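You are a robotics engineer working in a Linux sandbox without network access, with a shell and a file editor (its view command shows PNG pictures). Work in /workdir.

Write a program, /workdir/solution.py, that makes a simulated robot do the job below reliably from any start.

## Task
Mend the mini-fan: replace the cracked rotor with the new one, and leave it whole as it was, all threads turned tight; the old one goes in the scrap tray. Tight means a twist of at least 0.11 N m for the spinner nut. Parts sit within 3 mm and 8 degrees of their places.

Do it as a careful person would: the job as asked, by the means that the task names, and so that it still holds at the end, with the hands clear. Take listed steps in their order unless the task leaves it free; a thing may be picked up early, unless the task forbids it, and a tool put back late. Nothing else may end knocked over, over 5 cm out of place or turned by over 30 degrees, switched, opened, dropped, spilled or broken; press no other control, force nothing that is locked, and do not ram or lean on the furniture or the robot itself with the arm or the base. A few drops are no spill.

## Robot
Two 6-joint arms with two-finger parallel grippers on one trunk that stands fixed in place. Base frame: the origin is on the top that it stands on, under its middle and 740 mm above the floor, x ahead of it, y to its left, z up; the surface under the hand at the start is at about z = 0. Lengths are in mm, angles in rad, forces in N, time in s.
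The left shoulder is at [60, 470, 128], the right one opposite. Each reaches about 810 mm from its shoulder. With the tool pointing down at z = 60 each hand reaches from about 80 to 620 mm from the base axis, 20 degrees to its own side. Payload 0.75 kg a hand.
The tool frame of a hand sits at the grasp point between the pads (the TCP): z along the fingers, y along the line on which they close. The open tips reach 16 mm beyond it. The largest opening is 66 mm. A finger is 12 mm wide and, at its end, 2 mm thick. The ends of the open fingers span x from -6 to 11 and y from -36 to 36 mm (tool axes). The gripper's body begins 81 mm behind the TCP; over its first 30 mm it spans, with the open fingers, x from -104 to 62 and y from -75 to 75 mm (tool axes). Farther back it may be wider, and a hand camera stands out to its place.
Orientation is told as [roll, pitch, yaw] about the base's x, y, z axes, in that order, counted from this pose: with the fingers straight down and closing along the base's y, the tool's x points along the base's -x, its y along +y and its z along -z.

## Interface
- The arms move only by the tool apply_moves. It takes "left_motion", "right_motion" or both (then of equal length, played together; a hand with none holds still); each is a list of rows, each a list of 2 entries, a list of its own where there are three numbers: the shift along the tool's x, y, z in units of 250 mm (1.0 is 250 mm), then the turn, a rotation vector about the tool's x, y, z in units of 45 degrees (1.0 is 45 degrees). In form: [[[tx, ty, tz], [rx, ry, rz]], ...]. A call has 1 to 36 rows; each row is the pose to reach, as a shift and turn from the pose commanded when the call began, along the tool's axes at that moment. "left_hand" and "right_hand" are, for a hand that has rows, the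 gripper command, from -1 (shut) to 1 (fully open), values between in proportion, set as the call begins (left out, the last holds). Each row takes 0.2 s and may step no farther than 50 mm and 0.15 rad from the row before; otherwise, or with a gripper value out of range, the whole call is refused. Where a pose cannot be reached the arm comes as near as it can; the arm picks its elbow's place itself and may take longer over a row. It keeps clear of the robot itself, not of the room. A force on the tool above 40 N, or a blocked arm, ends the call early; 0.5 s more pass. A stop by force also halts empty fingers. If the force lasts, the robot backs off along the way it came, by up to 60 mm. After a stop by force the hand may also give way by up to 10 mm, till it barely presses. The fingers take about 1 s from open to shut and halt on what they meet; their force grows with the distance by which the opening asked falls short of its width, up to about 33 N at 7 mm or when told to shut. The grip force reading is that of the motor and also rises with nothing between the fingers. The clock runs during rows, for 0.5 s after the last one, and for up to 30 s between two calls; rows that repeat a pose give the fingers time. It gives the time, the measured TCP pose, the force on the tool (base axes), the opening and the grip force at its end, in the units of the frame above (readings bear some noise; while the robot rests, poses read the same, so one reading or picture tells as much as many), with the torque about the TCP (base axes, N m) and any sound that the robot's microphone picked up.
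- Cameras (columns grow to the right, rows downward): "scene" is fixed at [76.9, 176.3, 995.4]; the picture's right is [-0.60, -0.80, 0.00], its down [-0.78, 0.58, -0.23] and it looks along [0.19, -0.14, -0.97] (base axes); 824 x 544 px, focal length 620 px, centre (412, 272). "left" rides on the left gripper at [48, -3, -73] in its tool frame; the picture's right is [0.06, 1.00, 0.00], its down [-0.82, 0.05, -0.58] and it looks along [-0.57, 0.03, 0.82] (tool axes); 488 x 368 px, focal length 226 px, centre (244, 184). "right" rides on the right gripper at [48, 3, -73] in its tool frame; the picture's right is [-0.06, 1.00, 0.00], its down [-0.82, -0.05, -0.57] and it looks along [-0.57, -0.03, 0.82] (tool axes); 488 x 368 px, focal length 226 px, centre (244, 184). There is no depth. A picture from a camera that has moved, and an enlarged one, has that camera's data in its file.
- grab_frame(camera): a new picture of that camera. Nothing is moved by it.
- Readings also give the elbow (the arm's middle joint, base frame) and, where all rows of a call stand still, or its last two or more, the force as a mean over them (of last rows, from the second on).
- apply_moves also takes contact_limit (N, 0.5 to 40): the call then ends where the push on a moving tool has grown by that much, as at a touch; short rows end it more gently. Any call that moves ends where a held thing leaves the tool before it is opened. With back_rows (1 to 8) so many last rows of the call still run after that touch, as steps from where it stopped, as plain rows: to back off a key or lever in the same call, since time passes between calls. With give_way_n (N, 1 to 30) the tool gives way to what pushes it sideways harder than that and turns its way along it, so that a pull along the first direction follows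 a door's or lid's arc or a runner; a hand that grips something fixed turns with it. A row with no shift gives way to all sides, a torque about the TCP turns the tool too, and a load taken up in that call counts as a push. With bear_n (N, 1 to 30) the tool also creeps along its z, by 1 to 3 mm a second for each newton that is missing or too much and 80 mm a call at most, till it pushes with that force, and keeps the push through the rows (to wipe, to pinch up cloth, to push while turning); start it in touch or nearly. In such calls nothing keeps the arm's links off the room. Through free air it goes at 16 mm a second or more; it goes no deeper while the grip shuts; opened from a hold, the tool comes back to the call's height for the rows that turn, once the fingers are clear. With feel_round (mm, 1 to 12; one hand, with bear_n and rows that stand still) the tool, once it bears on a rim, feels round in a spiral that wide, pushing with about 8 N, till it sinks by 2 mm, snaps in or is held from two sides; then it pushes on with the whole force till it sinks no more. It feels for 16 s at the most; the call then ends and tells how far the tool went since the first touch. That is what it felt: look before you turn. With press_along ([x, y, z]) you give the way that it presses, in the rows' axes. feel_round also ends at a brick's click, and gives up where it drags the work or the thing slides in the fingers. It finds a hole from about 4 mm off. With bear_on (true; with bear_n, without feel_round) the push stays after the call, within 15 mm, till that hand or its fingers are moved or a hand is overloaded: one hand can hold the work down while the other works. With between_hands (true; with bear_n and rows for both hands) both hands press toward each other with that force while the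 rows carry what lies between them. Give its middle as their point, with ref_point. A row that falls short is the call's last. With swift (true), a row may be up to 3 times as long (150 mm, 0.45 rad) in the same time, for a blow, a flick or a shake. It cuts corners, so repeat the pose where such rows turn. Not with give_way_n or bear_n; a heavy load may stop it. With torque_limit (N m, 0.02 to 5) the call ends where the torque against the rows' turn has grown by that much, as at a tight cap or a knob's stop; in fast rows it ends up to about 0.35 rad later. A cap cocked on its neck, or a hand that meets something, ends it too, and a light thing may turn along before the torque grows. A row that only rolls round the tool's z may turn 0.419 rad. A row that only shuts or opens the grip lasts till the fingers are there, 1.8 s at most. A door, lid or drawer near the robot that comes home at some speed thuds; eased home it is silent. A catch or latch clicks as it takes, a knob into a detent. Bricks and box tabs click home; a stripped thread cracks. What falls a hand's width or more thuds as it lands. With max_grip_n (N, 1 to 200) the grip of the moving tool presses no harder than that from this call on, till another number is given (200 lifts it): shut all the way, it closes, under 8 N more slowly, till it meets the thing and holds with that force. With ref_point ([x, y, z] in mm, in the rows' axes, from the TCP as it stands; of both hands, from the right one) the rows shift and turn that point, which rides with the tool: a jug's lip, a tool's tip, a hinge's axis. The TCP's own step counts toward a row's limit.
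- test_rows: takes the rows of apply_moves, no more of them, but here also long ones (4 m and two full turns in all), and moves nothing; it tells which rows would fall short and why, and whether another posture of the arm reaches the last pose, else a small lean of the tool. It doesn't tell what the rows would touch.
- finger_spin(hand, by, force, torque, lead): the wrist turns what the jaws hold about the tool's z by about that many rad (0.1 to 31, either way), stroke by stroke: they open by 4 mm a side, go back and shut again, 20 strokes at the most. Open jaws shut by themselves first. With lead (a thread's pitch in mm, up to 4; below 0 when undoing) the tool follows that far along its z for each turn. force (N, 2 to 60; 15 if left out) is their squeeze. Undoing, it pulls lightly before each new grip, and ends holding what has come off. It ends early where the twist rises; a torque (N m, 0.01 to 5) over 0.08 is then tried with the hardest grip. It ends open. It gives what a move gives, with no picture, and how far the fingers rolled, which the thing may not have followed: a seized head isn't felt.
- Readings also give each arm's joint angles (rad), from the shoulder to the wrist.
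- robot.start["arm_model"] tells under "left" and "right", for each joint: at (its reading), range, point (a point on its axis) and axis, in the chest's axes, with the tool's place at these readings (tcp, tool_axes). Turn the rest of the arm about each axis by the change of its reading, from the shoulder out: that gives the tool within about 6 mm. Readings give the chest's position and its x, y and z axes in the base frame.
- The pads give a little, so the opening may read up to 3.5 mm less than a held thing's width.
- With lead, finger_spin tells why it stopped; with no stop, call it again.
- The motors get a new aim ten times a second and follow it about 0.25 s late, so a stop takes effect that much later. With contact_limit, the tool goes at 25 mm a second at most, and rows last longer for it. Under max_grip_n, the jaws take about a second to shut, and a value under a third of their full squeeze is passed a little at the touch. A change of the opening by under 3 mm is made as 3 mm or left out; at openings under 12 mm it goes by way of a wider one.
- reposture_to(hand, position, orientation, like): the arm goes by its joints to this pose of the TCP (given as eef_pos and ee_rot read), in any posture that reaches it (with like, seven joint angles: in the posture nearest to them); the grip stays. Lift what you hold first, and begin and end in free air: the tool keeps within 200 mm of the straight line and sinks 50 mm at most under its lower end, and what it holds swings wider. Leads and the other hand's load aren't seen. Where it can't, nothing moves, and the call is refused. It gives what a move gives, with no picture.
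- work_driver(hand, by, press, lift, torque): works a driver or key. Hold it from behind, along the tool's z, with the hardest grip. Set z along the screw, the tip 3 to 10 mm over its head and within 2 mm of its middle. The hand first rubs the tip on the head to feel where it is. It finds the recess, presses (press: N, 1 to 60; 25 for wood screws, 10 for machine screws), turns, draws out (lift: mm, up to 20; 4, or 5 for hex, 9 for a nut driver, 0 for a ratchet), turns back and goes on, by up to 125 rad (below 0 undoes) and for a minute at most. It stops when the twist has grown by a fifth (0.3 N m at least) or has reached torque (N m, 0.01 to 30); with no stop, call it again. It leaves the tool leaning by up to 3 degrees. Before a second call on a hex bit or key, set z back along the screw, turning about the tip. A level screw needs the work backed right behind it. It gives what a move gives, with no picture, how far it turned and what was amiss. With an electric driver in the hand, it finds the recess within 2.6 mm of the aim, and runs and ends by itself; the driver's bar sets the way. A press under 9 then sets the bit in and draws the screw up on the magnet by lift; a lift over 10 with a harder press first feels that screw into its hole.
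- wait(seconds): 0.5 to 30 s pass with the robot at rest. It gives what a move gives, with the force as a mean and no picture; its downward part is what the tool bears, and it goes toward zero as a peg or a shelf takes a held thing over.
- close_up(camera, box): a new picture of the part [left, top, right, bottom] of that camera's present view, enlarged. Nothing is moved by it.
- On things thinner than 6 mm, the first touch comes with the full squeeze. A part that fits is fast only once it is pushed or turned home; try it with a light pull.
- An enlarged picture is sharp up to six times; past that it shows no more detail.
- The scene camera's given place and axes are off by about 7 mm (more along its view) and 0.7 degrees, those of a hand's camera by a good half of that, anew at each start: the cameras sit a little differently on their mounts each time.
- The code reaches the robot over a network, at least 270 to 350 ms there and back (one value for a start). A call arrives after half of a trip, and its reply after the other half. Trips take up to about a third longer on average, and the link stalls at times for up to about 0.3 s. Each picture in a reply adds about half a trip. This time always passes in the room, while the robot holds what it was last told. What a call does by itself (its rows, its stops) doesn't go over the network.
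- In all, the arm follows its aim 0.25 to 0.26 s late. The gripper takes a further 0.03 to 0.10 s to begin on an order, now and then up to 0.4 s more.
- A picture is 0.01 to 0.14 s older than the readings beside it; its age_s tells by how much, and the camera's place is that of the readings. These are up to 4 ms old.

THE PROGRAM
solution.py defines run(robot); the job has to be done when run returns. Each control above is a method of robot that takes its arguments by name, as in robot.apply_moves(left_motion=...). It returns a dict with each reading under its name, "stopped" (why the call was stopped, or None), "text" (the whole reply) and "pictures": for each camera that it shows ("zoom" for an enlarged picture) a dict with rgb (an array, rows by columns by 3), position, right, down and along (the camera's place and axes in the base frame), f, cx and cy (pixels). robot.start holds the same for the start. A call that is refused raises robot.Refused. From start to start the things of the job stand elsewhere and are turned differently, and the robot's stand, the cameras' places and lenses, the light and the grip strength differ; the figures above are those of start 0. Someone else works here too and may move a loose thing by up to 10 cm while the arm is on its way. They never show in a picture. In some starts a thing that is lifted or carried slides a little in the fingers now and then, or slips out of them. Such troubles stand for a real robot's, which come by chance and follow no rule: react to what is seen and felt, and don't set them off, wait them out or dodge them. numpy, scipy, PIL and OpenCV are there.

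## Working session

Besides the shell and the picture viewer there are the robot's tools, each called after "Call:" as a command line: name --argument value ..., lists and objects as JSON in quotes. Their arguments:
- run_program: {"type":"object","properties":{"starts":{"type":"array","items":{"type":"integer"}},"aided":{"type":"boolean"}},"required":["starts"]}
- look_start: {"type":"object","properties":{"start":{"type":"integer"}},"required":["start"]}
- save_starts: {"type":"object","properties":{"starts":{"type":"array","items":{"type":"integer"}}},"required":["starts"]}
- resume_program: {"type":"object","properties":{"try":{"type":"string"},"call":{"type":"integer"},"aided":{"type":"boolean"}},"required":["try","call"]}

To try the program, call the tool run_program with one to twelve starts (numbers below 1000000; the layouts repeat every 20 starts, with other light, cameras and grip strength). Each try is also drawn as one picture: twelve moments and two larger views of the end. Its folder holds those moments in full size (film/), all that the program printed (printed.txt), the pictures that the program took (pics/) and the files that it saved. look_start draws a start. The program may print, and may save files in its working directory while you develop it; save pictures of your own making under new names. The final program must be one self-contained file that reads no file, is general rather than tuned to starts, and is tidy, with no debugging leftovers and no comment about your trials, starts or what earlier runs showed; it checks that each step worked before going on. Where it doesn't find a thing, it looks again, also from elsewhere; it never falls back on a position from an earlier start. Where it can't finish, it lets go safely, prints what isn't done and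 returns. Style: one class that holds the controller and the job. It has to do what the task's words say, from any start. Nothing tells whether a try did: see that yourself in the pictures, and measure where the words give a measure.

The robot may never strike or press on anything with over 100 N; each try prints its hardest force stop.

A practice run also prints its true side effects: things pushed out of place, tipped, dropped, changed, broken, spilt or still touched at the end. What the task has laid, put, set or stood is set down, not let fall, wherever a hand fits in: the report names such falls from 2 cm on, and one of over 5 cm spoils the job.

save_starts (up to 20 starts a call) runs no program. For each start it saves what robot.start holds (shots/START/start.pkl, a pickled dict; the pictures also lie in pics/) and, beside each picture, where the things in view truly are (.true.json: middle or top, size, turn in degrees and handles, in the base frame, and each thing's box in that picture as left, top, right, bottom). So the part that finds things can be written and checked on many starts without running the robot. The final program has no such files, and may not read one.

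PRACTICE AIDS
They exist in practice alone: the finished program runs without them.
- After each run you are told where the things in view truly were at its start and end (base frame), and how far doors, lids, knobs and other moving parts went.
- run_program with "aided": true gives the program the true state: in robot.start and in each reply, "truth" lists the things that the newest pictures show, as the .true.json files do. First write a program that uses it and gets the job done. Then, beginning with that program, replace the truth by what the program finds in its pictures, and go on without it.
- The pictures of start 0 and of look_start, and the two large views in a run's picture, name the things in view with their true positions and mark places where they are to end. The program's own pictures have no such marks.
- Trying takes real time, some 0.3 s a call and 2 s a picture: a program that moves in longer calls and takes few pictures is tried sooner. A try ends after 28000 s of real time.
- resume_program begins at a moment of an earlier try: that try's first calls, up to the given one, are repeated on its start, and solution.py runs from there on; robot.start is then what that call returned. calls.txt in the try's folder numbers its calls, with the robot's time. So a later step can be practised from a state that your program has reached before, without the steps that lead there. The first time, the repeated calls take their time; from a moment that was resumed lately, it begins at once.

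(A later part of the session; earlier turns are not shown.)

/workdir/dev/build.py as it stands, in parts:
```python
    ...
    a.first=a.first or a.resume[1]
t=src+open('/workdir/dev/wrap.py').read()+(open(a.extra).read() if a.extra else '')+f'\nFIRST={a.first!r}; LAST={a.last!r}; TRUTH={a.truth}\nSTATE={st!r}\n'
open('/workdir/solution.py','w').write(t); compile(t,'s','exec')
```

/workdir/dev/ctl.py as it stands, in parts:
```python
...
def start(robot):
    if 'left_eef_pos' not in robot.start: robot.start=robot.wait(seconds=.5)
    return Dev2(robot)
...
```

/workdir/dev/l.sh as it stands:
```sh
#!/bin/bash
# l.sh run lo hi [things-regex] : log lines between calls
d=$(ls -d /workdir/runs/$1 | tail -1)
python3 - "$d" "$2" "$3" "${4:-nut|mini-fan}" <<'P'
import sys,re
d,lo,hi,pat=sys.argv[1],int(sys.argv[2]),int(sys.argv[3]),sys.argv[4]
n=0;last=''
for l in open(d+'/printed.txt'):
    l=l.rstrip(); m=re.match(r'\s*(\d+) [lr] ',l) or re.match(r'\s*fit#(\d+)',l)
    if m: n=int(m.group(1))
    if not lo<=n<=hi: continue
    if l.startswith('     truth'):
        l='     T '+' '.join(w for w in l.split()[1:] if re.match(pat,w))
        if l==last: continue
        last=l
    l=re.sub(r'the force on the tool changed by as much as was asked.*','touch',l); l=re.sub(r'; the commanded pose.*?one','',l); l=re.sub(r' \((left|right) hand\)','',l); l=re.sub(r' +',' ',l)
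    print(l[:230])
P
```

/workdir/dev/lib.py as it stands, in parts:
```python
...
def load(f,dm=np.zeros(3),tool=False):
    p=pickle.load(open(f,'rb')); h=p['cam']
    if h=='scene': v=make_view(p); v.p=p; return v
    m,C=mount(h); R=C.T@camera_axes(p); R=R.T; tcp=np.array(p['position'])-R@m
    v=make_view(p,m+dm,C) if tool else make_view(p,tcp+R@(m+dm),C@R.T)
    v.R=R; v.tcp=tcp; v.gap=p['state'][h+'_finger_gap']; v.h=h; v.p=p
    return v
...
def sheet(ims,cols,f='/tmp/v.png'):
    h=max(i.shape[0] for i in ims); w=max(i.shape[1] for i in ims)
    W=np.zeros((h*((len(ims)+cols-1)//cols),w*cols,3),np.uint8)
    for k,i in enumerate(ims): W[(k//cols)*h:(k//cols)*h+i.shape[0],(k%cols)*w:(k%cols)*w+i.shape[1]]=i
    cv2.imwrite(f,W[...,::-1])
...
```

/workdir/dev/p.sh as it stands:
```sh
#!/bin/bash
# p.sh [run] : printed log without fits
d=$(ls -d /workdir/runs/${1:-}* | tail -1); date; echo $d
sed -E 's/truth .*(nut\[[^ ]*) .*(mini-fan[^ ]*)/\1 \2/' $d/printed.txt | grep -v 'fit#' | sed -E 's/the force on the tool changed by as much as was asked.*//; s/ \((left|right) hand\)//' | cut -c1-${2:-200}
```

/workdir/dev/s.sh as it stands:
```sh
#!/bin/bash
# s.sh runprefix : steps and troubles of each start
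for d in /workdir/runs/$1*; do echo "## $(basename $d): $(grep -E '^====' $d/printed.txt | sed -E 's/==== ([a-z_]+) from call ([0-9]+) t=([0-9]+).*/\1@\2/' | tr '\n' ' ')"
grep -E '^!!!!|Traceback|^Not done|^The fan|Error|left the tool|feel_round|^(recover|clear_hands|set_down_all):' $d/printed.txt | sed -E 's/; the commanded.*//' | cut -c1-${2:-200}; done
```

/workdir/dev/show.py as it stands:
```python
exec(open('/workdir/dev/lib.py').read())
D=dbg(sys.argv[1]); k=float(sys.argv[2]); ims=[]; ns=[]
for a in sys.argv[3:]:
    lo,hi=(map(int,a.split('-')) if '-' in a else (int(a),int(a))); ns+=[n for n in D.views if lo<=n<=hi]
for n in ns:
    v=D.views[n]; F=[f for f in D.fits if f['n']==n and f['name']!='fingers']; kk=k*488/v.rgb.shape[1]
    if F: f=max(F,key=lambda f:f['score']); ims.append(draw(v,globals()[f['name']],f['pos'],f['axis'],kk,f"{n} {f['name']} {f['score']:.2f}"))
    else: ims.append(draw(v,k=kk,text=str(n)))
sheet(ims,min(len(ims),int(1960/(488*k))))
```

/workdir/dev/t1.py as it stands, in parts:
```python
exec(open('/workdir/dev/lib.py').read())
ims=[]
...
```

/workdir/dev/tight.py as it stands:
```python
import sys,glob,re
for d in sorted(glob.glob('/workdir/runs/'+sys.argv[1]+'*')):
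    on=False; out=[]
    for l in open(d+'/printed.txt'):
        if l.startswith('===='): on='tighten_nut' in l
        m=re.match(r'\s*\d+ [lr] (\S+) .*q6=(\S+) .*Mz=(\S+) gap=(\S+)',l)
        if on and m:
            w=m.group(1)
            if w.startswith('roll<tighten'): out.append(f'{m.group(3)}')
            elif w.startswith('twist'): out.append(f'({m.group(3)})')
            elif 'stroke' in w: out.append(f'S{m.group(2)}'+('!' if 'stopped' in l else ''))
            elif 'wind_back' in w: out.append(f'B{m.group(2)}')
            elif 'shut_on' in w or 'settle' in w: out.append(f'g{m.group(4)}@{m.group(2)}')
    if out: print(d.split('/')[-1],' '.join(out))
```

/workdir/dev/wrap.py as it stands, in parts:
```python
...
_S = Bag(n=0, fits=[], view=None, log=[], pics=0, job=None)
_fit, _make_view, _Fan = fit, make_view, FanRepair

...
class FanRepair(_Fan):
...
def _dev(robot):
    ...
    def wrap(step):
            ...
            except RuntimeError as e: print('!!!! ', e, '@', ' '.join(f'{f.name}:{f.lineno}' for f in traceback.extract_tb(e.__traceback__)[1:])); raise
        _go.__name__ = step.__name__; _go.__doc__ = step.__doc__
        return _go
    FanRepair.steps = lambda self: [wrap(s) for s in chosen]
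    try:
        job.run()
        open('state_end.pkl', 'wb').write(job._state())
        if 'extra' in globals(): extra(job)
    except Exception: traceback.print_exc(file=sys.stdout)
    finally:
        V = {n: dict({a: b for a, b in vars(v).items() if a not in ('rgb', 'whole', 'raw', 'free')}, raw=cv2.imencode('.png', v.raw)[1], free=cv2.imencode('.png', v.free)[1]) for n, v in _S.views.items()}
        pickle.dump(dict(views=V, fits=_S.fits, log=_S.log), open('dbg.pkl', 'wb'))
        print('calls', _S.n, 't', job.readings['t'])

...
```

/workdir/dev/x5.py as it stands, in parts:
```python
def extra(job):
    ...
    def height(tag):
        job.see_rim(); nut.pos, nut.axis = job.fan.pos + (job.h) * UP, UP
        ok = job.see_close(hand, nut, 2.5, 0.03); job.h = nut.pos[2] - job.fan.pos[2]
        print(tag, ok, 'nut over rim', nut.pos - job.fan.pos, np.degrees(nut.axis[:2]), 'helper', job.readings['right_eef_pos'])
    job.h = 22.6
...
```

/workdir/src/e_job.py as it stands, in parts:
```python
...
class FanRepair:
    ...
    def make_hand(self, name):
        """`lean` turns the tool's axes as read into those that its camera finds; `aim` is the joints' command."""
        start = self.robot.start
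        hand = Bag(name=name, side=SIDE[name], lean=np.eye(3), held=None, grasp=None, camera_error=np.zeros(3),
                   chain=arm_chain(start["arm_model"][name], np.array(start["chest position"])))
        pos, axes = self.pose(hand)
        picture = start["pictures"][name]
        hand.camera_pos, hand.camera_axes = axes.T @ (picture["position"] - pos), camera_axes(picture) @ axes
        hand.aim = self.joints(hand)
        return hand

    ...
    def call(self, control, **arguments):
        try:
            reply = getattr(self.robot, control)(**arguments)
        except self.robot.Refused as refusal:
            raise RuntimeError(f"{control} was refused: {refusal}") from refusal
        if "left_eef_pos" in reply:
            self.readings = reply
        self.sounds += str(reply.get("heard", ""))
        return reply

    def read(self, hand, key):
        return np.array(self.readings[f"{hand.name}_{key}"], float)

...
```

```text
338 l set_gap<let_fan_go<clear_hands p=[360.9  82.7  81.6] q6=-2.10 F=[0.7 0.3 0.2] Mz=-0.06 gap=44.4   
339 l move<reach<let_fan_go p=[361.9 133.1 116.3] e=[ 0.2 -0.2  2.4] q6=-2.05 F=[ 3.9 -2.9 -0.7] Mz=0.12 gap=44.4   
340 l move<reach<let_fan_go p=[359.8 193.7 212.4] e=[-1.1  1.   0.8] q6=-1.77 F=[-0.1 -0.4 -3. ] Mz=0.14 gap=44.4   
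341 l move<reach<travel p=[129.4 289.1 198.2] e=[-0.6 -0.9 -1.8] q6=1.21 F=[-0.4  0.9 -2.1] Mz=-0.01 gap=44.4   
==== scrap_old_rotor from call 341 t=634.6
==== clear_hands from call 341 t=634.6
342 l move<reach<travel p=[129.4 290.9 202.1] e=[-0.6  0.9  2.1] q6=1.21 F=[-0.1 -0.5 -2.2] Mz=0.04 gap=44.4   
343 r move<reach<travel p=[ 128.7 -290.3  196.2] e=[-1.3 -0.3 -3.8] q6=1.24 F=[-0.1 -2.1 -1.4] Mz=0.01 gap=53.8   
The fan is mended, and the cracked rotor lies in the scrap tray.
calls 343 t 637.5

start 33: the program ran to its end; ended at 588 s after 320 calls; force stops 0; side effects: none; picture: runs/032_start33/film.png
truly, at the start (base frame, mm): new rotor middle [360.0, 269.0, 20.0], turned 120.0 degrees; brass collar middle [355.0, 40.0, 92.0], turned -90.0 degrees; spinner nut middle [355.0, 40.0, 104.0], turned -90.0 degrees; fan guard middle [355.0, 40.0, 110.0], turned -90.0 degrees; cracked rotor middle [358.0, 40.0, 76.0], turned -90.0 degrees; scrap tray top [355.0, -225.0, 12.0], turned -90.0 degrees; mini-fan middle [355.0, 40.0, 57.0], turned -90.0 degrees; brown project board middle [355.0, 30.0, 11.0], turned -90.0 degrees; scrap tray middle [355.0, -225.0, 22.0], turned -90.0 degrees; leaflet middle [618.0, 47.0, 133.0], turned -89.0 degrees
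truly, at the end (base frame, mm): new rotor middle [350.0, 35.0, 76.0], turned 121.0 degrees; fan guard middle [352.0, 37.0, 110.0], turned -90.0 degrees; cracked rotor middle [348.0, -212.0, 24.0], turned -86.0 degrees; scrap tray top [355.0, -224.0, 12.0], turned -90.0 degrees; scrap tray middle [355.0, -224.0, 22.0], turned -90.0 degrees; mini-fan middle [352.0, 37.0, 57.0], turned -84.0 degrees; brown project board middle [355.0, 31.0, 11.0], turned -90.0 degrees; teal t-shirt middle [358.0, 623.0, 44.0], its own corners (two of the hem, then the upper outer ends) [[350.0, 717.0, 4.0], [377.0, 613.0, 2.0], [229.0, 704.0, 12.0], [417.0, 692.0, 1.0]], the middle of its top edge [326.0, 513.0, 4.0], 12% lying open
    fit#303 HUB s=0.87/185 pos=[114.8 -29.9  25.8] d=[ 4.2 -1.6 -0.4] ax=[ 4.2 -2.6] tool=[-2.7 -1.6 23.3] lean=[ 1.  -0.8]
304 r move<straddle<grasp p=[118.5 -31.   34.5] e=[ 1.5 -0.7  0.3] q6=1.36 F=[-0.1  1.1  1. ] Mz=-0.01 gap=53.9   
305 r move<straddle<grasp p=[116.5 -30.9  31.6] e=[-0.5 -0.6 -2.6] q6=1.35 F=[-0.4  0.8  1.6] Mz=-0.01 gap=53.9   
306 r move<straddle<grasp p=[117.7 -31.4  32.6] e=[ 0.7 -1.1 -1.6] q6=1.36 F=[-0.7  0.3 -3.1] Mz=-0.04 gap=53.9   
307 r move<straddle<grasp p=[117.6 -28.8  35.4] e=[0.6 1.5 1.2] q6=1.36 F=[ 1.2  3.3 -1.2] Mz=-0.01 gap=53.9   
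308 r set_gap<shut_on<grasp p=[117.3 -28.6  35.8] q6=1.36 F=[ 0.5  2.  -0.4] Mz=0.02 gap=36.9   
309 r move<reach<travel p=[116.9 -29.7  88. ] e=[-0.4 -1.1 -2.5] q6=1.38 F=[ 1.   0.7 -2.5] Mz=-0.01 gap=36.9   
310 r move<reach<travel p=[ 340.3 -207.4   88.1] e=[-1.4  0.7 -2.4] q6=0.73 F=[-3.1 -3.1 -0.4] Mz=-0.03 gap=36.9   
311 r move<reach<travel p=[ 343.3 -207.6   74.9] e=[ 1.6  0.5 -1.2] q6=0.75 F=[ 0.5 -0.6  0.8] Mz=0.0 gap=36.9   
     truth new[350,35,76]y121t0 collar[352,37,92]y-72t0 nut[352,37,104]y41t0 guard[352,37,110]y-90t0 cra[353,-212,53]y-87t6 mini-fan[352,37,57]y-84t0
     fit#312 HUB s=0.77/138 pos=[ 343.6 -207.3   65.3] d=[2.  0.2 0.5] ax=[-0.6  0.2] tool=[0.1 0.1 9.3] lean=[-0.   0.4]
313 r move<touch_down<scrap_old_rotor p=[ 339.1 -207.4   65.3] e=[-0.7  0.9 -0.3] q6=0.74 F=[0.4 1.  1.4] Mz=-0.03 gap=36.9 {'contact_limit': 8}  
314 r move<touch_down<scrap_old_rotor p=[ 339.2 -207.2   47.3] e=[-0.6  1.1 17.7] q6=0.75 F=[-0.3  0.2  1.9] Mz=-0.03 gap=36.9 {'contact_limit': 4} stopped in row 11 (right hand): the force on the tool changed by as much as was asked; the commanded pose now  
315 r move<release<scrap_old_rotor p=[ 338.9 -207.6   47.5] e=[-0.3 -0.4  0.2] q6=0.75 F=[-1.3 -2.1 -0.4] Mz=0.01 gap=49.9   
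316 r move<reach<release p=[ 339.6 -206.7   76.7] e=[0.8 1.2 1.7] q6=0.75 F=[ 0.1  0.2 -3.5] Mz=0.02 gap=49.9   
317 r move<reach<travel p=[ 300.8 -206.9  111.1] e=[0.8 1.1 1.1] q6=0.83 F=[ 3.5  3.6 -0.1] Mz=0.01 gap=65.7   
     truth new[350,35,76]y121t0 guard[352,37,110]y-90t0 cra[348,-212,24]y-86t0 mini-fan[352,37,57]y-84t0
==== clear_hands from call 318 t=583.0
319 l move<reach<travel p=[133.  290.4 197.1] e=[ 3.   0.4 -2.9] q6=1.17 F=[-1.6  2.4 -1.4] Mz=0.0 gap=54.2   
320 r move<reach<travel p=[ 128.3 -291.8  202.4] e=[-1.7 -1.8  2.4] q6=1.21 F=[1.5 2.6 1.3] Mz=0.0 gap=65.7   
The fan is mended, and the cracked rotor lies in the scrap tray.
calls 320 t 588.2

start 34: the program ran to its end; ended at 584 s after 319 calls; force stops 0; side effects: none; picture: runs/032_start34/film.png
truly, at the start (base frame, mm): new rotor middle [362.0, 270.0, 20.0], turned 12.0 degrees; brass collar middle [355.0, 40.0, 92.0], turned -90.0 degrees; spinner nut middle [355.0, 40.0, 104.0], turned -90.0 degrees; fan guard middle [355.0, 40.0, 110.0], turned -90.0 degrees; cracked rotor middle [358.0, 40.0, 76.0], turned -90.0 degrees; scrap tray top [355.0, -225.0, 12.0], turned -90.0 degrees; scrap tray middle [355.0, -225.0, 22.0], turned -90.0 degrees; mini-fan middle [355.0, 40.0, 57.0], turned -90.0 degrees; brown project board middle [355.0, 30.0, 11.0], turned -90.0 degrees; leaflet middle [615.0, 30.0, 133.0], turned -90.0 degrees
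truly, at the end (base frame, mm): new rotor middle [350.0, 40.0, 76.0], turned 12.0 degrees; brass collar middle [351.0, 37.0, 92.0], turned -86.0 degrees; spinner nut middle [350.0, 37.0, 104.0], turned 131.0 degrees; fan guard middle [350.0, 37.0, 110.0], turned -97.0 degrees; cracked rotor middle [347.0, -217.0, 24.0], turned -91.0 degrees; scrap tray top [355.0, -224.0, 12.0], turned -90.0 degrees; scrap tray middle [355.0, -224.0, 22.0], turned -90.0 degrees; mini-fan middle [350.0, 37.0, 57.0], turned -84.0 degrees; brown project board middle [355.0, 31.0, 11.0], turned -90.0 degrees; teal t-shirt middle [358.0, 623.0, 44.0], its own corners (two of the hem, then the upper outer ends) [[350.0, 717.0, 4.0], [377.0, 613.0, 2.0], [229.0, 704.0, 12.0], [417.0, 692.0, 1.0]], the middle of its top edge [326.0, 513.0, 4.0], 12% lying open
ve<reach<travel p=[111.1 -35.6  75.2] e=[0.5 2.9 1.2] q6=1.39 F=[0.5 6.  0.1] Mz=0.0 gap=54.0   
304 r move<reach<travel p=[110.5 -38.5  50.6] e=[-0.1  0.  -0.7] q6=1.38 F=[0.4 1.1 1.8] Mz=0.0 gap=54.0   
     truth new[350,40,76]y12t0 collar[351,37,92]y-86t0 nut[350,37,104]y131t0 guard[350,37,110]y-97t0 cra[119,-38,12]y-88t0 mini-fan[350,37,57]y-84t0
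     fit#305 HUB s=0.90/191 pos=[110.7 -40.7  27. ] d=[ 3.2 -2.7 -0.4] ax=[ 3.4 -0.4] tool=[-1.9 -2.2 23.8] lean=[0.4 0.8]
306 r move<straddle<grasp p=[113.6 -41.1  35.1] e=[ 0.9 -0.3 -0.3] q6=1.39 F=[0.1 0.6 1.2] Mz=0.01 gap=54.0   
307 r set_gap<shut_on<grasp p=[113.7 -41.6  33.3] q6=1.40 F=[-0.1  1.5  8.6] Mz=0.02 gap=36.8   
308 r move<reach<travel p=[113.3 -43.9  87. ] e=[-0.4 -2.3 -3.5] q6=1.41 F=[ 0.1 -0.4 -2.7] Mz=0.02 gap=36.8   
309 r move<reach<travel p=[ 345.  -217.5   88.9] e=[ 0.4  0.5 -1.6] q6=0.70 F=[-3.9 -2.5 -0.6] Mz=-0.03 gap=36.8   
310 r move<reach<travel p=[ 345.8 -217.4   72.8] e=[1.2 0.6 0.3] q6=0.73 F=[0.9 1.5 1.7] Mz=-0.03 gap=36.8   
     truth new[350,40,76]y12t0 collar[351,37,92]y-86t0 nut[350,37,104]y131t0 guard[350,37,110]y-97t0 cra[352,-218,53]y-88t4 mini-fan[350,37,57]y-84t0
     fit#311 HUB s=0.79/136 pos=[ 345.  -218.    65.8] d=[ 1.8 -0.6 -0.5] ax=[-0.5  0.1] tool=[ 0.7 -0.1  6.8] lean=[ 0.2 -0.1]
312 r move<touch_down<scrap_old_rotor p=[ 341.4 -216.4   63.1] e=[-1.5  1.1  0.1] q6=0.73 F=[1.3 0.7 1.8] Mz=0.0 gap=36.8 {'contact_limit': 8}  
313 r move<touch_down<scrap_old_rotor p=[ 341.1 -216.8   44.4] e=[-1.8  0.7 17.4] q6=0.73 F=[1.1 0.5 3.8] Mz=-0.06 gap=36.8 {'contact_limit': 4} stopped in row 10 (right hand): the force on the tool changed by as much as was asked; the commanded pose now  
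314 r move<release<scrap_old_rotor p=[ 338.3 -219.1   44.7] e=[-2.8 -2.3  0.3] q6=0.73 F=[-1.5 -2.7 -0.9] Mz=0.0 gap=49.6   
315 r move<reach<release p=[ 338.9 -218.2   73.6] e=[0.1 0.6 1.4] q6=0.73 F=[ 0.8 -0.8 -2. ] Mz=-0.02 gap=49.6   
316 r move<reach<travel p=[ 304.3 -217.1  112.4] e=[2.3 0.9 2.4] q6=0.80 F=[3.  3.6 0.3] Mz=-0.02 gap=65.6   
     truth new[350,40,76]y12t0 guard[350,37,110]y-97t0 cra[347,-217,24]y-91t0 mini-fan[350,37,57]y-84t0
==== clear_hands from call 317 t=578.9
318 l move<reach<travel p=[130.3 289.7 196.6] e=[ 0.3 -0.3 -3.4] q6=1.25 F=[-1.2  1.9 -1.6] Mz=0.0 gap=54.4   
319 r move<reach<travel p=[ 128.  -289.8  201. ] e=[-2.   0.2  1. ] q6=1.22 F=[2.  2.8 1.6] Mz=0.0 gap=65.6   
The fan is mended, and the cracked rotor lies in the scrap tray.
calls 319 t 584.1

start 35: the program ran to its end; ended at 335 s after 178 calls; force stops 0; side effects: none; picture: runs/032_start35/film.png
truly, at the start (base frame, mm): new rotor middle [323.0, 231.0, 20.0], turned 158.0 degrees; brass collar middle [355.0, 40.0, 92.0], turned -90.0 degrees; spinner nut middle [355.0, 40.0, 104.0], turned -90.0 degrees; fan guard middle [355.0, 40.0, 110.0], turned -90.0 degrees; cracked rotor middle [358.0, 40.0, 76.0], turned -90.0 degrees; scrap tray top [355.0, -225.0, 12.0], turned -90.0 degrees; mini-fan middle [355.0, 40.0, 57.0], turned -90.0 degrees; brown project board middle [355.0, 30.0, 11.0], turned -90.0 degrees; scrap tray middle [355.0, -225.0, 22.0], turned -90.0 degrees; leaflet middle [622.0, 32.0, 133.0], turned -90.0 degrees
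truly, at the end (base frame, mm): new rotor middle [323.0, 231.0, 20.0], turned 158.0 degrees; brass collar middle [355.0, 40.0, 92.0], turned -90.0 degrees; spinner nut middle [355.0, 40.0, 104.0], turned -90.0 degrees; fan guard middle [355.0, 40.0, 110.0], turned -90.0 degrees; cracked rotor middle [358.0, 40.0, 76.0], turned -90.0 degrees; scrap tray top [355.0, -225.0, 12.0], turned -90.0 degrees; scrap tray middle [355.0, -225.0, 22.0], turned -90.0 degrees; mini-fan middle [355.0, 40.0, 57.0], turned -90.0 degrees; brown project board middle [355.0, 30.0, 11.0], turned -90.0 degrees; teal t-shirt middle [358.0, 623.0, 44.0], its own corners (two of the hem, then the upper outer ends) [[350.0, 717.0, 4.0], [377.0, 613.0, 2.0], [229.0, 704.0, 12.0], [417.0, 692.0, 1.0]], the middle of its top edge [326.0, 513.0, 4.0], 12% lying open
 3.6 -2. ] tool=[-8.5 17.3 31.6] lean=[-3.7 -2.1]
166 r move<reach<travel p=[299.  -90.5 187.8] e=[-1.  -0.5 -2.2] q6=1.01 F=[-2.6 -3.1 -2.3] Mz=0.01 gap=66.0   
     truth new[323,231,20]y158t0 collar[355,40,92]y-90t0 nut[355,40,104]y-90t0 guard[355,40,110]y-90t0 cra[358,40,76]y-90t0 mini-fan[355,40,57]y-90t0
168 r move<reach<travel p=[  20.4 -201.8  191.2] e=[ 0.4 -1.8  1.2] q6=1.72 F=[-0.5  3.4  0.9] Mz=0.0 gap=66.0   
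     truth new[323,231,20]y158t0 collar[355,40,92]y-90t0 nut[355,40,104]y-90t0 guard[355,40,110]y-90t0 cra[358,40,76]y-90t0 mini-fan[355,40,57]y-90t0
170 r move<reach<travel p=[ 212.  -224.9  161. ] e=[-0.9  2.8 -4. ] q6=1.00 F=[-2.  -2.6 -1.5] Mz=-0.01 gap=66.0   
     truth new[323,231,20]y158t0 collar[355,40,92]y-90t0 nut[355,40,104]y-90t0 guard[355,40,110]y-90t0 cra[358,40,76]y-90t0 mini-fan[355,40,57]y-90t0
     fit#171 GUARD s=0.21/108 pos=[ 254.4 -216.4  140. ] d=[2.  6.5 9. ] ax=[-2.  -3.1] tool=[-42.3   8.3  20.6] lean=[ 2.5 -3. ]
     fit#171 GUARD s=0.10/48 pos=[ 218.8 -226.1  145.8] d=[-1.1 -0.8 14.8] ax=[-7.8  1.7] tool=[-6.6 -1.3 15.1] lean=[8.2 1.8]
172 r move<reach<travel p=[ 305.2 -230.8  164.9] e=[ 0.7 -0.7 -0.1] q6=0.77 F=[-2.6 -1.8 -1.4] Mz=0.03 gap=66.0   
     truth new[323,231,20]y158t0 collar[355,40,92]y-90t0 nut[355,40,104]y-90t0 guard[355,40,110]y-90t0 cra[358,40,76]y-90t0 mini-fan[355,40,57]y-90t0
     fit#173 GUARD s=0.17/85 pos=[ 316.9 -225.1  137.1] d=[ 9.  -2.2  6.1] ax=[1.4 1.6] tool=[-11.4   6.1  27.6] lean=[-1.1  1.4]
     fit#173 GUARD s=0.14/66 pos=[ 274.6 -224.9  127.2] d=[ 0.5  0.4 -3.8] ax=[-1.7 -5.4] tool=[30.8  6.5 37.7] lean=[ 2.  -5.6]
!!!!  the guard wasn't found @ survey:745 find:728
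survey: the guard wasn't found
174 l move<back_off<recover p=[131.  287.8 194.7] e=[0. 0. 0.] q6=1.20 F=[ 0.  -0.5  0.4] Mz=0.01 gap=66.0   
175 r move<back_off<recover p=[ 306.1 -230.4  165.4] e=[0.4 0.3 0.1] q6=0.77 F=[-2.4 -1.7 -0.1] Mz=0.01 gap=66.0   
176 r move<back_off<recover p=[ 306.5 -231.7  212.4] e=[ 0.2 -1.5  2. ] q6=0.77 F=[ 0.6 -0.1 -2.9] Mz=-0.01 gap=66.0   
177 l move<reach<travel p=[128.8 292.2 202.4] e=[-1.2  2.2  2.4] q6=1.20 F=[ 0.4 -1.1 -2.4] Mz=0.04 gap=66.0   
178 r move<reach<travel p=[ 129.9 -289.3  202.4] e=[-0.1  0.7  2.4] q6=1.21 F=[1.6 2.5 1.8] Mz=0.02 gap=66.0   
Not done: survey, pass new rotor, steady fan, remove guard, remove nut, remove collar, remove old rotor, fit new rotor, fit collar, fit nut, tighten nut, fit guard, clear hands, scrap old rotor, clear hands
calls 178 t 334.5
```

```bash
cd /workdir && python3 - <<'E'
s=open('dev/wrap.py').read()
s=s.replace("_fit, _make_view, _Fan =","_out = open('log.txt', 'w'); _print = print\ndef print(*a, **k):\n    _print(*a, file=_out, flush=True)\n    if str(a[0]).startswith(('!!!!', 'Not done', 'The fan')): _print(' '.join(map(str, a))[:150])\n_fit, _make_view, _Fan =",1)
s=s.replace("traceback.print_exc(file=sys.stdout)","print(traceback.format_exc()); _print(traceback.format_exc())")
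open('dev/wrap.py','w').write(s)
E
for d in runs/0*; do [ -f $d/printed.txt ] && [ ! -f $d/log.txt ] && cp $d/printed.txt $d/log.txt; done
sed -i 's/printed.txt/log.txt/g' dev/s.sh dev/l.sh dev/tight.py dev/p.sh /tmp/j.py
dev/s.sh 032 130 | sed -E 's/^(## [^:]*):.*/\1/'; dev/l.sh 032_start26 112 132 'collar' | cut -c1-170
```

```text
## 032_start20
194 l enter_shaft<fit_nut p=[356.1  91.4 119.9] q6=0.91 F=[-0.7  1.1  5.6] Mz=0.05 gap=28.8 {'bear_n': 8, 'feel_round': 4} stopped
The fan is mended, and the cracked rotor lies in the scrap tray.
## 032_start22
The fan is mended, and the cracked rotor lies in the scrap tray.
## 032_start23
171 l move<reach<travel p=[235.  205.2 131.6] e=[-1.8  0.8 -1.3] q6=1.05 F=[-0.7 -0.6 -2.2] Mz=0.01 gap=0.0  stopped in row 7 (lef
!!!!  the collar left the fingers @ fit_collar:1103 slide_on:1088 enter_shaft:985 line_up:963 travel:536 reach:507 move:489 send:4
188 l enter_shaft<slide_on<fit_collar p=[353.1  35.7 101.6] q6=1.04 F=[ 0.9 -1.9  5.8] Mz=-0.04 gap=23.2 {'bear_n': 8, 'feel_round
The fan is mended, and the cracked rotor lies in the scrap tray.
## 032_start25
The fan is mended, and the cracked rotor lies in the scrap tray.
## 032_start26
!!!!  the collar wasn't found @ fit_collar:1103 slide_on:1087 take:799 find:728
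!!!!  the collar wasn't found @ fit_collar:1103 slide_on:1087 take:799 find:728
!!!!  the collar wasn't found @ fit_collar:1103 slide_on:1087 take:799 find:728
!!!!  the collar wasn't found @ fit_collar:1103 slide_on:1087 take:799 find:728
Not done: fit collar, fit nut, tighten nut, fit guard, clear hands, scrap old rotor, clear hands
## 032_start28
155 l enter_shaft<slide_on<fit_new_rotor p=[352.8  36.1  96.6] q6=0.95 F=[ 3.  -3.2  9. ] Mz=0.0 gap=36.7 {'bear_n': 8, 'feel_roun
199 l enter_shaft<fit_nut p=[351.4  35.7 122.6] q6=0.98 F=[-0.8  1.6 -2.4] Mz=-0.01 gap=28.8 {'bear_n': 8, 'feel_round': 4} stoppe
The fan is mended, and the cracked rotor lies in the scrap tray.
## 032_start29
!!!!  apply_moves was refused: row 4 steps farther than a row can; nothing moved @ fit_new_rotor:1100 slide_on:1088 enter_shaft:98
The fan is mended, and the cracked rotor lies in the scrap tray.
## 032_start30
The fan is mended, and the cracked rotor lies in the scrap tray.
## 032_start31
198 r move<reach<travel p=[ 235.1 -176.3  117.5] e=[ -1.5  -1.  -19. ] q6=1.04 F=[-0.5 -0.6 -3.5] Mz=0.02 gap=0.0  stopped in row 
!!!!  the collar left the fingers @ fit_collar:1103 slide_on:1088 enter_shaft:985 line_up:963 travel:536 reach:507 move:489 send:4
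242 r enter_shaft<fit_nut p=[351.7  -6.1 118.6] q6=1.08 F=[ 0.   1.3 17.2] Mz=-0.01 gap=27.6 {'bear_n': 8, 'feel_round': 4}  {'the
The fan is mended, and the cracked rotor lies in the scrap tray.
## 032_start33
173 l enter_shaft<slide_on<fit_collar p=[355.3  39.8 112.2] q6=0.95 F=[-1.6  2.4  6.7] Mz=-0.02 gap=23.2 {'bear_n': 8, 'feel_round
The fan is mended, and the cracked rotor lies in the scrap tray.
## 032_start34
The fan is mended, and the cracked rotor lies in the scrap tray.
## 032_start35
!!!!  the guard wasn't found @ survey:745 find:728
!!!!  the guard wasn't found @ survey:745 find:728
!!!!  the guard wasn't found @ survey:745 find:728
!!!!  the guard wasn't found @ survey:745 find:728
Not done: survey, pass new rotor, steady fan, remove guard, remove nut, remove collar, remove old rotor, fit new rotor, fit collar
112 r roll<wind_to<wind_back p=[304.3 -15.6 120.4] q6=2.96 F=[-3.3 -3.1 -2. ] Mz=0.0 gap=38.9
113 r roll<wind_to<stroke p=[304.4 -15.8 120.6] q6=0.58 F=[-1.2 -5. 1.7] Mz=-0.01 gap=28.5 {'torque_limit': 0.25}
114 r roll<wind_to<wind_back p=[304.9 -15.1 120.3] q6=2.95 F=[-1.3 -2.7 -0.8] Mz=-0.01 gap=38.4
115 r roll<wind_to<stroke p=[304. -15.9 120.2] q6=0.59 F=[-1.1 -0.5 -0.2] Mz=-0.01 gap=28.3 {'torque_limit': 0.25}
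116 r set_gap<shut_on<remove_nut p=[304. -15.9 120.9] q6=0.58 F=[-2. -3.7 -0.4] Mz=0.02 gap=28.3
117 r move<remove_nut p=[302.5 -17.1 125.3] e=[-1.5 -1.2 -1.6] q6=0.57 F=[ 1.7 2.6 -1.2] Mz=-0.01 gap=28.3
 T collar[304,-11,92]y-92t0
 fit#118 RIM s=0.98/131 pos=[304.6 -15.3 91.7] d=[0. 0.7 0.2] ax=[0.2 0. ] tool=[-2.4 0. 33.9] lean=[-0.2 -0.1]
 fit#119 NUT s=0.97/77 pos=[303.2 -16.2 119.6] d=[-1.5 -0.9 0.5] ax=[-0.7 -0.7] tool=[-0.7 -0.1 6.1] lean=[ 0.8 -0.3]
120 r move<reach<remove_nut p=[303.4 -15.4 145.3] e=[-0.6 0.5 2.4] q6=0.57 F=[-3.1 -5.8 -1.6] Mz=-0.02 gap=28.3
121 r roll<wind_to<remove_nut p=[303.8 -15.3 146. ] q6=0.95 F=[-1.3 -3.3 -1.5] Mz=0.0 gap=28.3
122 r move<reach<travel p=[ 185.7 -122.9 139.5] e=[-1.9 3.1 2.7] q6=1.21 F=[1.8 3.9 0.1] Mz=-0.01 gap=28.3
123 r move<reach<travel p=[ 188.1 -126.2 60. ] e=[ 0.5 -0.2 1. ] q6=1.17 F=[-0.1 1. 2. ] Mz=0.0 gap=28.3
 fit#124 NUT s=0.96/77 pos=[ 188.7 -126.2 53.8] d=[ 0.2 -0.1 0.8] ax=[-1.3 -1. ] tool=[-0.7 -0.1 6. ] lean=[ 0.9 -0.5]
125 r move<touch_down<park p=[ 189.1 -124.4 48.1] e=[ 1.5 1.5 -0.2] q6=1.15 F=[-0.8 -2.8 -0.1] Mz=0.02 gap=28.3 {'contact_limit': 8}
126 r move<touch_down<park p=[ 188.4 -125.9 26.5] e=[ 0.8 -0. 14.2] q6=1.14 F=[-0.8 2. 3.5] Mz=0.07 gap=28.3 {'contact_limit': 4} stopped in row 11: touch
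127 r move<release<park p=[ 188.2 -127.8 26.3] e=[-0.2 -1.9 -0.2] q6=1.14 F=[ 0.1 -0.6 -0.1] Mz=0.0 gap=42.3
128 r move<reach<release p=[ 188.5 -128.6 56.1] e=[-0.3 -1.3 0.3] q6=1.15 F=[-0.6 -0.4 -2.7] Mz=0.01 gap=42.3
==== remove_collar from call 128 t=252.3
129 r move<reach<travel p=[ 187.6 -128. 130.2] e=[-0.9 0.6 -2.1] q6=1.17 F=[ 1. 0.3 -2.9] Mz=-0.01 gap=42.3
130 r move<reach<travel p=[305.7 -16.2 130.5] e=[ 1. -0.9 -1.8] q6=1.05 F=[-3.4 -4. -0.7] Mz=0.0 gap=39.3
 fit#131 RIM s=0.98/139 pos=[304.9 -15.4 91.8] d=[ 0.3 -0.2 0.2] ax=[-0.1 0. ] tool=[ 0.5 1. 38.3] lean=[ 0.5 -0.7]
 fit#132 COLLAR s=0.93/110 pos=[304.9 -15.6 94.2] d=[ 0.1 -0.1 -0.2] ax=[-0.2 0.1] tool=[ 0.5 0.8 36. ] lean=[ 0.7 -0.5]
```

```bash
cd /workdir && dev/l.sh 032_start35 1 22 'guard' | cut -c1-170; python3 dev/show.py 032_start35 0.8 5-12
```

```text
 1 l move<reach<calibrate p=[129.7 291.9 204.5] e=[-0.3 1.9 4.5] q6=1.21 F=[ 1.6 -2.6 1.5] Mz=-0.05 gap=66.0
 T guard[355,40,110]y-90t0
 fit#2 fingers s=0.88/100 pos=[128.6 287.9 208.5] d=[-0.9 -3.6 3.4] ax=[ 1. -1.1] tool=[ 0.9 -3.7 -3.4] lean=[0. 0.2]
 3 r move<reach<calibrate p=[ 128.9 -291.3 203.3] e=[-1.1 -1.3 3.3] q6=1.20 F=[0.8 2.6 1.5] Mz=-0.02 gap=66.0
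 fit#4 fingers s=0.99/116 pos=[ 129. -290.2 206.8] d=[-0.2 1.4 3.4] ax=[0.5 1.4] tool=[ 0.2 1.5 -3.4] lean=[0.1 0. ]
 8 r move<reach<travel p=[ 505.6 -141.3 155.4] e=[-0.7 2.2 -9.6] q6=0.63 F=[-2.1 -2. 0.2] Mz=-0.02 gap=66.0
 9 r move<reach<travel p=[ 507.8 -143.2 162.8] e=[ 1.5 0.3 -2.2] q6=0.63 F=[-1.8 -0.9 -2.8] Mz=-0.05 gap=66.0
 fit#10 GUARD s=0.19/99 pos=[ 552. -145.9 133.2] d=[3.8 4.8 2.2] ax=[ 1.2 -0.7] tool=[-44.5 -2.8 29.1] lean=[-0.7 -0.5]
 fit#10 GUARD s=0.20/91 pos=[ 516.1 -102.1 133.1] d=[ 0.5 -2.1 2.1] ax=[-7.9 6. ] tool=[-8.6 41. 29.7] lean=[8.4 6.2]
 11 r move<reach<travel p=[ 128.5 -294.2 202.5] e=[-1.5 -4.2 2.5] q6=1.22 F=[ 1.9 2.9 -0.2] Mz=0.02 gap=66.0
 13 r move<reach<travel p=[ 298.9 -333.7 161. ] e=[-1.9 1.4 -4. ] q6=0.52 F=[-2.6 -1.8 -0.5] Mz=-0.02 gap=66.0
 fit#14 GUARD s=0.14/69 pos=[ 315.9 -313.2 135.2] d=[7. 9.8 4.2] ax=[ 1.8 -3.6] tool=[-16.9 20.5 25.6] lean=[-1.1 -3.8]
 fit#14 GUARD s=0.09/37 pos=[ 303.9 -386.3 129.3] d=[-0.2 -6.5 -1.7] ax=[-0.3 6.4] tool=[ -5. -52.5 31.8] lean=[0.9 6.2]
 15 r move<reach<travel p=[ 327.8 -262.6 163.1] e=[ 0.5 -1. -1.9] q6=0.66 F=[-2.5 -2.4 -1.5] Mz=0.01 gap=66.0
 fit#16 GUARD s=0.14/64 pos=[ 324.7 -233.8 127. ] d=[ 8.5 1.3 -4. ] ax=[ 0.7 -3. ] tool=[ 3.3 29. 35.7] lean=[-0.1 -3.4]
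 fit#16 GUARD s=0.12/50 pos=[ 297.4 -245.5 144.6] d=[ 2.9 -0.7 13.6] ax=[-1.1 -3.2] tool=[30.7 17.1 18.5] lean=[ 1.7 -3.6]
 17 r move<reach<travel p=[ 318.6 -235.6 164.2] e=[ 0.9 -0.5 -0.8] q6=0.74 F=[-2.4 -3. -1.4] Mz=-0.01 gap=66.0
 fit#18 GUARD s=0.12/57 pos=[ 307.3 -232.9 143.2] d=[ 2. -7.5 12.2] ax=[ 1.7 -1.8] tool=[11.2 3. 20.9] lean=[-1.6 -2.1]
 fit#18 GUARD s=0.17/85 pos=[ 323.7 -227. 138.6] d=[-5.7 -1.5 7.6] ax=[4.7 2.4] tool=[-5.2 9. 25.5] lean=[-4.6 2.1]
 19 r move<reach<travel p=[ 505.2 -142.6 164.2] e=[-0.5 0.9 -0.8] q6=0.63 F=[-6.8 -4.2 -2.1] Mz=0.0 gap=66.0
 fit#20 GUARD s=0.20/89 pos=[ 516.3 -100.7 133.9] d=[ 1.2 -0.6 2.9] ax=[-2.2 -6.2] tool=[-11.2 42.1 30. ] lean=[ 2.7 -6.3]
 fit#20 GUARD s=0.19/100 pos=[ 550.6 -145.6 134.1] d=[3. 5.1 3.1] ax=[1. 0.5] tool=[-45.5 -3. 29.5] lean=[-0.5 0.4]
 21 r move<reach<travel p=[ 130. -291. 191.6] e=[ 0. -1. 1.6] q6=1.22 F=[1. 1.8 0.7] Mz=0.01 gap=66.0
```

View /tmp/v.png

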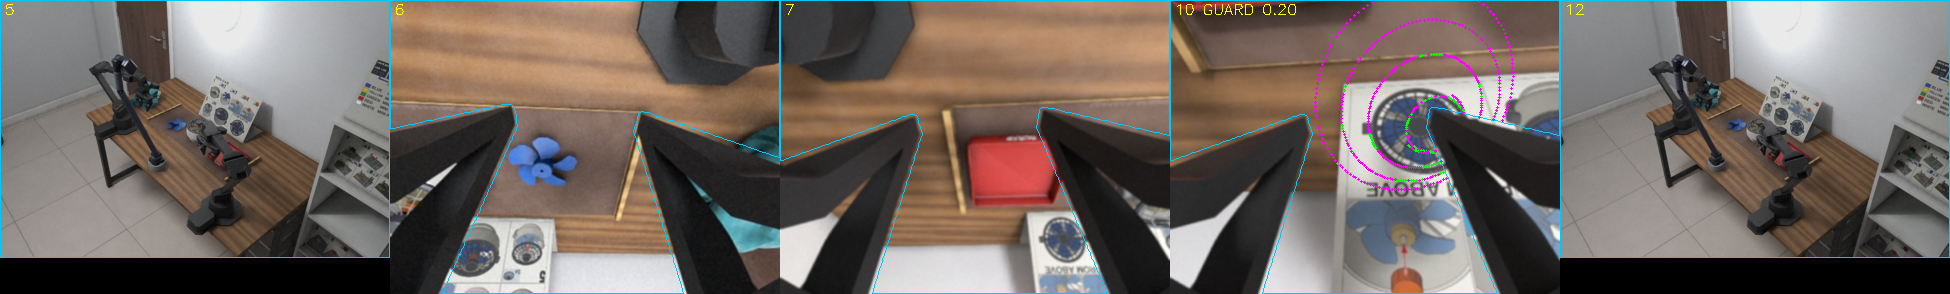

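Call:
save_starts --starts '[20,21,22,23,24,25,26,27,28,29,30,31,32,33,34,35,36,37,38,39]'

```text
shots/20: start.pkl, pics/000_scene.true.json, pics/000_right.true.json, pics/000_left.true.json
shots/21: start.pkl, pics/000_scene.true.json, pics/000_right.true.json, pics/000_left.true.json
shots/22: start.pkl, pics/000_scene.true.json, pics/000_right.true.json, pics/000_left.true.json
shots/23: start.pkl, pics/000_scene.true.json, pics/000_right.true.json, pics/000_left.true.json
shots/24: start.pkl, pics/000_scene.true.json, pics/000_right.true.json, pics/000_left.true.json
shots/25: start.pkl, pics/000_scene.true.json, pics/000_right.true.json, pics/000_left.true.json
shots/26: start.pkl, pics/000_scene.true.json, pics/000_right.true.json, pics/000_left.true.json
shots/27: start.pkl, pics/000_scene.true.json, pics/000_right.true.json, pics/000_left.true.json
shots/28: start.pkl, pics/000_scene.true.json, pics/000_right.true.json, pics/000_left.true.json
shots/29: start.pkl, pics/000_scene.true.json, pics/000_right.true.json, pics/000_left.true.json
shots/30: start.pkl, pics/000_scene.true.json, pics/000_right.true.json, pics/000_left.true.json
shots/31: start.pkl, pics/000_scene.true.json, pics/000_right.true.json, pics/000_left.true.json
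shots/32: start.pkl, pics/000_scene.true.json, pics/000_right.true.json, pics/000_left.true.json
shots/33: start.pkl, pics/000_scene.true.json, pics/000_right.true.json, pics/000_left.true.json
shots/34: start.pkl, pics/000_scene.true.json, pics/000_right.true.json, pics/000_left.true.json
shots/35: start.pkl, pics/000_scene.true.json, pics/000_right.true.json, pics/000_left.true.json
shots/36: start.pkl, pics/000_scene.true.json, pics/000_right.true.json, pics/000_left.true.json
shots/37: start.pkl, pics/000_scene.true.json, pics/000_right.true.json, pics/000_left.true.json
shots/38: start.pkl, pics/000_scene.true.json, pics/000_right.true.json, pics/000_left.true.json
shots/39: start.pkl, pics/000_scene.true.json, pics/000_right.true.json, pics/000_left.true.json
```

Call:
save_starts --starts '[40,41,42,43,44,45,46,47,48,49,50,51,52,53,54,55,56,57,58,59]'

```text
shots/40: start.pkl, pics/000_scene.true.json, pics/000_right.true.json, pics/000_left.true.json
shots/41: start.pkl, pics/000_scene.true.json, pics/000_right.true.json, pics/000_left.true.json
shots/42: start.pkl, pics/000_scene.true.json, pics/000_right.true.json, pics/000_left.true.json
shots/43: start.pkl, pics/000_scene.true.json, pics/000_right.true.json, pics/000_left.true.json
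shots/44: start.pkl, pics/000_scene.true.json, pics/000_right.true.json, pics/000_left.true.json
shots/45: start.pkl, pics/000_scene.true.json, pics/000_right.true.json, pics/000_left.true.json
shots/46: start.pkl, pics/000_scene.true.json, pics/000_right.true.json, pics/000_left.true.json
shots/47: start.pkl, pics/000_scene.true.json, pics/000_right.true.json, pics/000_left.true.json
shots/48: start.pkl, pics/000_scene.true.json, pics/000_right.true.json, pics/000_left.true.json
shots/49: start.pkl, pics/000_scene.true.json, pics/000_right.true.json, pics/000_left.true.json
shots/50: start.pkl, pics/000_scene.true.json, pics/000_right.true.json, pics/000_left.true.json
shots/51: start.pkl, pics/000_scene.true.json, pics/000_right.true.json, pics/000_left.true.json
shots/52: start.pkl, pics/000_scene.true.json, pics/000_right.true.json, pics/000_left.true.json
shots/53: start.pkl, pics/000_scene.true.json, pics/000_right.true.json, pics/000_left.true.json
shots/54: start.pkl, pics/000_scene.true.json, pics/000_right.true.json, pics/000_left.true.json
shots/55: start.pkl, pics/000_scene.true.json, pics/000_right.true.json, pics/000_left.true.json
shots/56: start.pkl, pics/000_scene.true.json, pics/000_right.true.json, pics/000_left.true.json
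shots/57: start.pkl, pics/000_scene.true.json, pics/000_right.true.json, pics/000_left.true.json
shots/58: start.pkl, pics/000_scene.true.json, pics/000_right.true.json, pics/000_left.true.json
shots/59: start.pkl, pics/000_scene.true.json, pics/000_right.true.json, pics/000_left.true.json
```

```bash
cd /workdir && cat > /tmp/sc.py <<'E'
exec(open('/workdir/dev/lib.py').read())
np.set_printoptions(precision=0,suppress=True)
ims=[]
for s in range(60):
    st=pickle.load(open(f'/workdir/shots/{s}/start.pkl','rb')); p=st['pictures']['scene']
    if s<40: print(s,np.array(p['position']),round(p['f']),p['rgb'].shape[:2],'L',np.array(st['left_eef_pos']),'R',np.array(st['right_eef_pos']), np.round(st['right_ee_rot'],1) if np.abs(st['right_ee_rot']).max()>.1 else '')
    if s>=20:
        im=cv2.resize(p['rgb'],(240,160),interpolation=cv2.INTER_AREA); cv2.putText(im,str(s),(3,14),0,.5,(255,255,0),1); ims.append(im)
sheet(ims,8)
E
python3 /tmp/sc.py
```

```text
0 [ 77. 176. 995.] 620 (544, 824) L [314. 277. 270.] R [350. -54. 245.] 
1 [ -85. -539. 1189.] 747 (544, 824) L [266. 117. 292.] R [347. -73. 245.] 
2 [ 15. 181. 983.] 628 (544, 824) L [324. 144. 245.] R [ 334. -119.  246.] 
3 [  93.  -11. 1014.] 747 (544, 824) L [304. 183. 286.] R [ 328. -134.  246.] 
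4 [  83. -191.  993.] 647 (544, 824) L [338. 106. 246.] R [ 325. -141.  246.] 
5 [ -28.  -39. 1004.] 747 (544, 824) L [301. 187. 301.] R [280. -75. 268.] 
6 [  56.  119. 1012.] 683 (544, 824) L [336. 113. 246.] R [ 315. -162.  247.] 
7 [  46. -517.  934.] 747 (544, 824) L [372. 365. 287.] R [ 396. -470.  204.] 
8 [  55.   64. 1007.] 747 (544, 824) L [301. 188. 247.] R [ 339. -102.  246.] 
9 [-366.  796.  846.] 747 (544, 824) L [335. 115. 245.] R [ 323. -146.  246.] 
10 [  30.   86. 1010.] 644 (544, 824) L [306. 179. 280.] R [ 334. -119.  245.] 
11 [-111.  174. 1289.] 747 (544, 824) L [331. 125. 246.] R [ 311. -170.  288.] 
12 [-141.  139. 1291.] 747 (544, 824) L [321. 150. 246.] R [ 271. -105.  296.] 
13 [ 15. 117. 987.] 728 (544, 824) L [315. 163. 246.] R [ 334. -118.  273.] 
14 [-20.  80. 974.] 747 (544, 824) L [305. 180. 246.] R [276. -88. 287.] 
15 [  95.  -62. 1008.] 668 (544, 824) L [349. 232. 247.] R [ 329. -130.  246.] 
16 [ -30.  -54. 1374.] 747 (544, 824) L [285.  54. 270.] R [ 287. -207.  282.] 
17 [135.  50. 988.] 653 (544, 824) L [300. 189. 285.] R [ 334. -116.  246.] 
18 [  84.  151. 1023.] 747 (544, 824) L [323. 267. 291.] R [290. -13. 245.] 
19 [  92. -237.  976.] 654 (544, 824) L [296. 196. 271.] R [347. -72. 245.] 
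20 [  0. 110. 980.] 679 (544, 824) L [278. 220. 313.] R [341. -96. 246.] 
21 [ -97. -132. 1328.] 747 (544, 824) L [310. 172. 282.] R [278. -81. 286.] 
22 [ -25.  -67. 1352.] 747 (544, 824) L [317. 160. 246.] R [346. -78. 245.] 
23 [ 106. -129. 1005.] 638 (544, 824) L [316. 161. 246.] R [342. -94. 245.] 
24 [ -523. -1029.  1123.] 747 (544, 824) L [336. 113. 246.] R [ 318. -155.  267.] 
25 [-79.  54. 986.] 747 (544, 824) L [300. 189. 300.] R [ 337. -108.  245.] 
26 [ 17. 203. 981.] 700 (544, 824) L [333. 122. 246.] R [ 309. -173.  247.] 
27 [-15.  93. 973.] 747 (544, 824) L [296. 297. 341.] R [289. -31. 245.] 
28 [ -39. -181. 1328.] 747 (544, 824) L [304. 183. 247.] R [ 271. -105.  292.] 
29 [-140. -134. 1336.] 747 (544, 824) L [324. 142. 246.] R [ 332. -123.  246.] 
30 [-134.  236. 1305.] 747 (544, 824) L [313. 167. 246.] R [276. -90. 294.] 
31 [-191.  422. 1171.] 747 (544, 824) L [338. 107. 245.] R [ 327. -136.  246.] 
32 [-477.  981. 1177.] 747 (544, 824) L [350. 229. 247.] R [343. -90. 244.] 
33 [ 124.  -82. 1020.] 625 (544, 824) L [326. 140. 246.] R [345. -81. 245.] 
34 [ -68.  124. 1327.] 747 (544, 824) L [307. 177. 247.] R [ 328. -133.  246.] 
35 [ -808. -1292.  1406.] 747 (544, 824) L [321. 150. 246.] R [276. -88. 293.] 
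36 [  10.   28. 1016.] 743 (544, 824) L [340. 102. 246.] R [ 311. -171.  246.] 
37 [129. -96. 994.] 622 (544, 824) L [324. 143. 246.] R [ 328. -135.  269.] 
38 [ 102.  144. 1028.] 747 (544, 824) L [385. 429. 247.] R [290. -15. 244.] 
39 [  90. -142.  999.] 628 (544, 824) L [266. 117. 290.] R [347. -72. 245.] 
```

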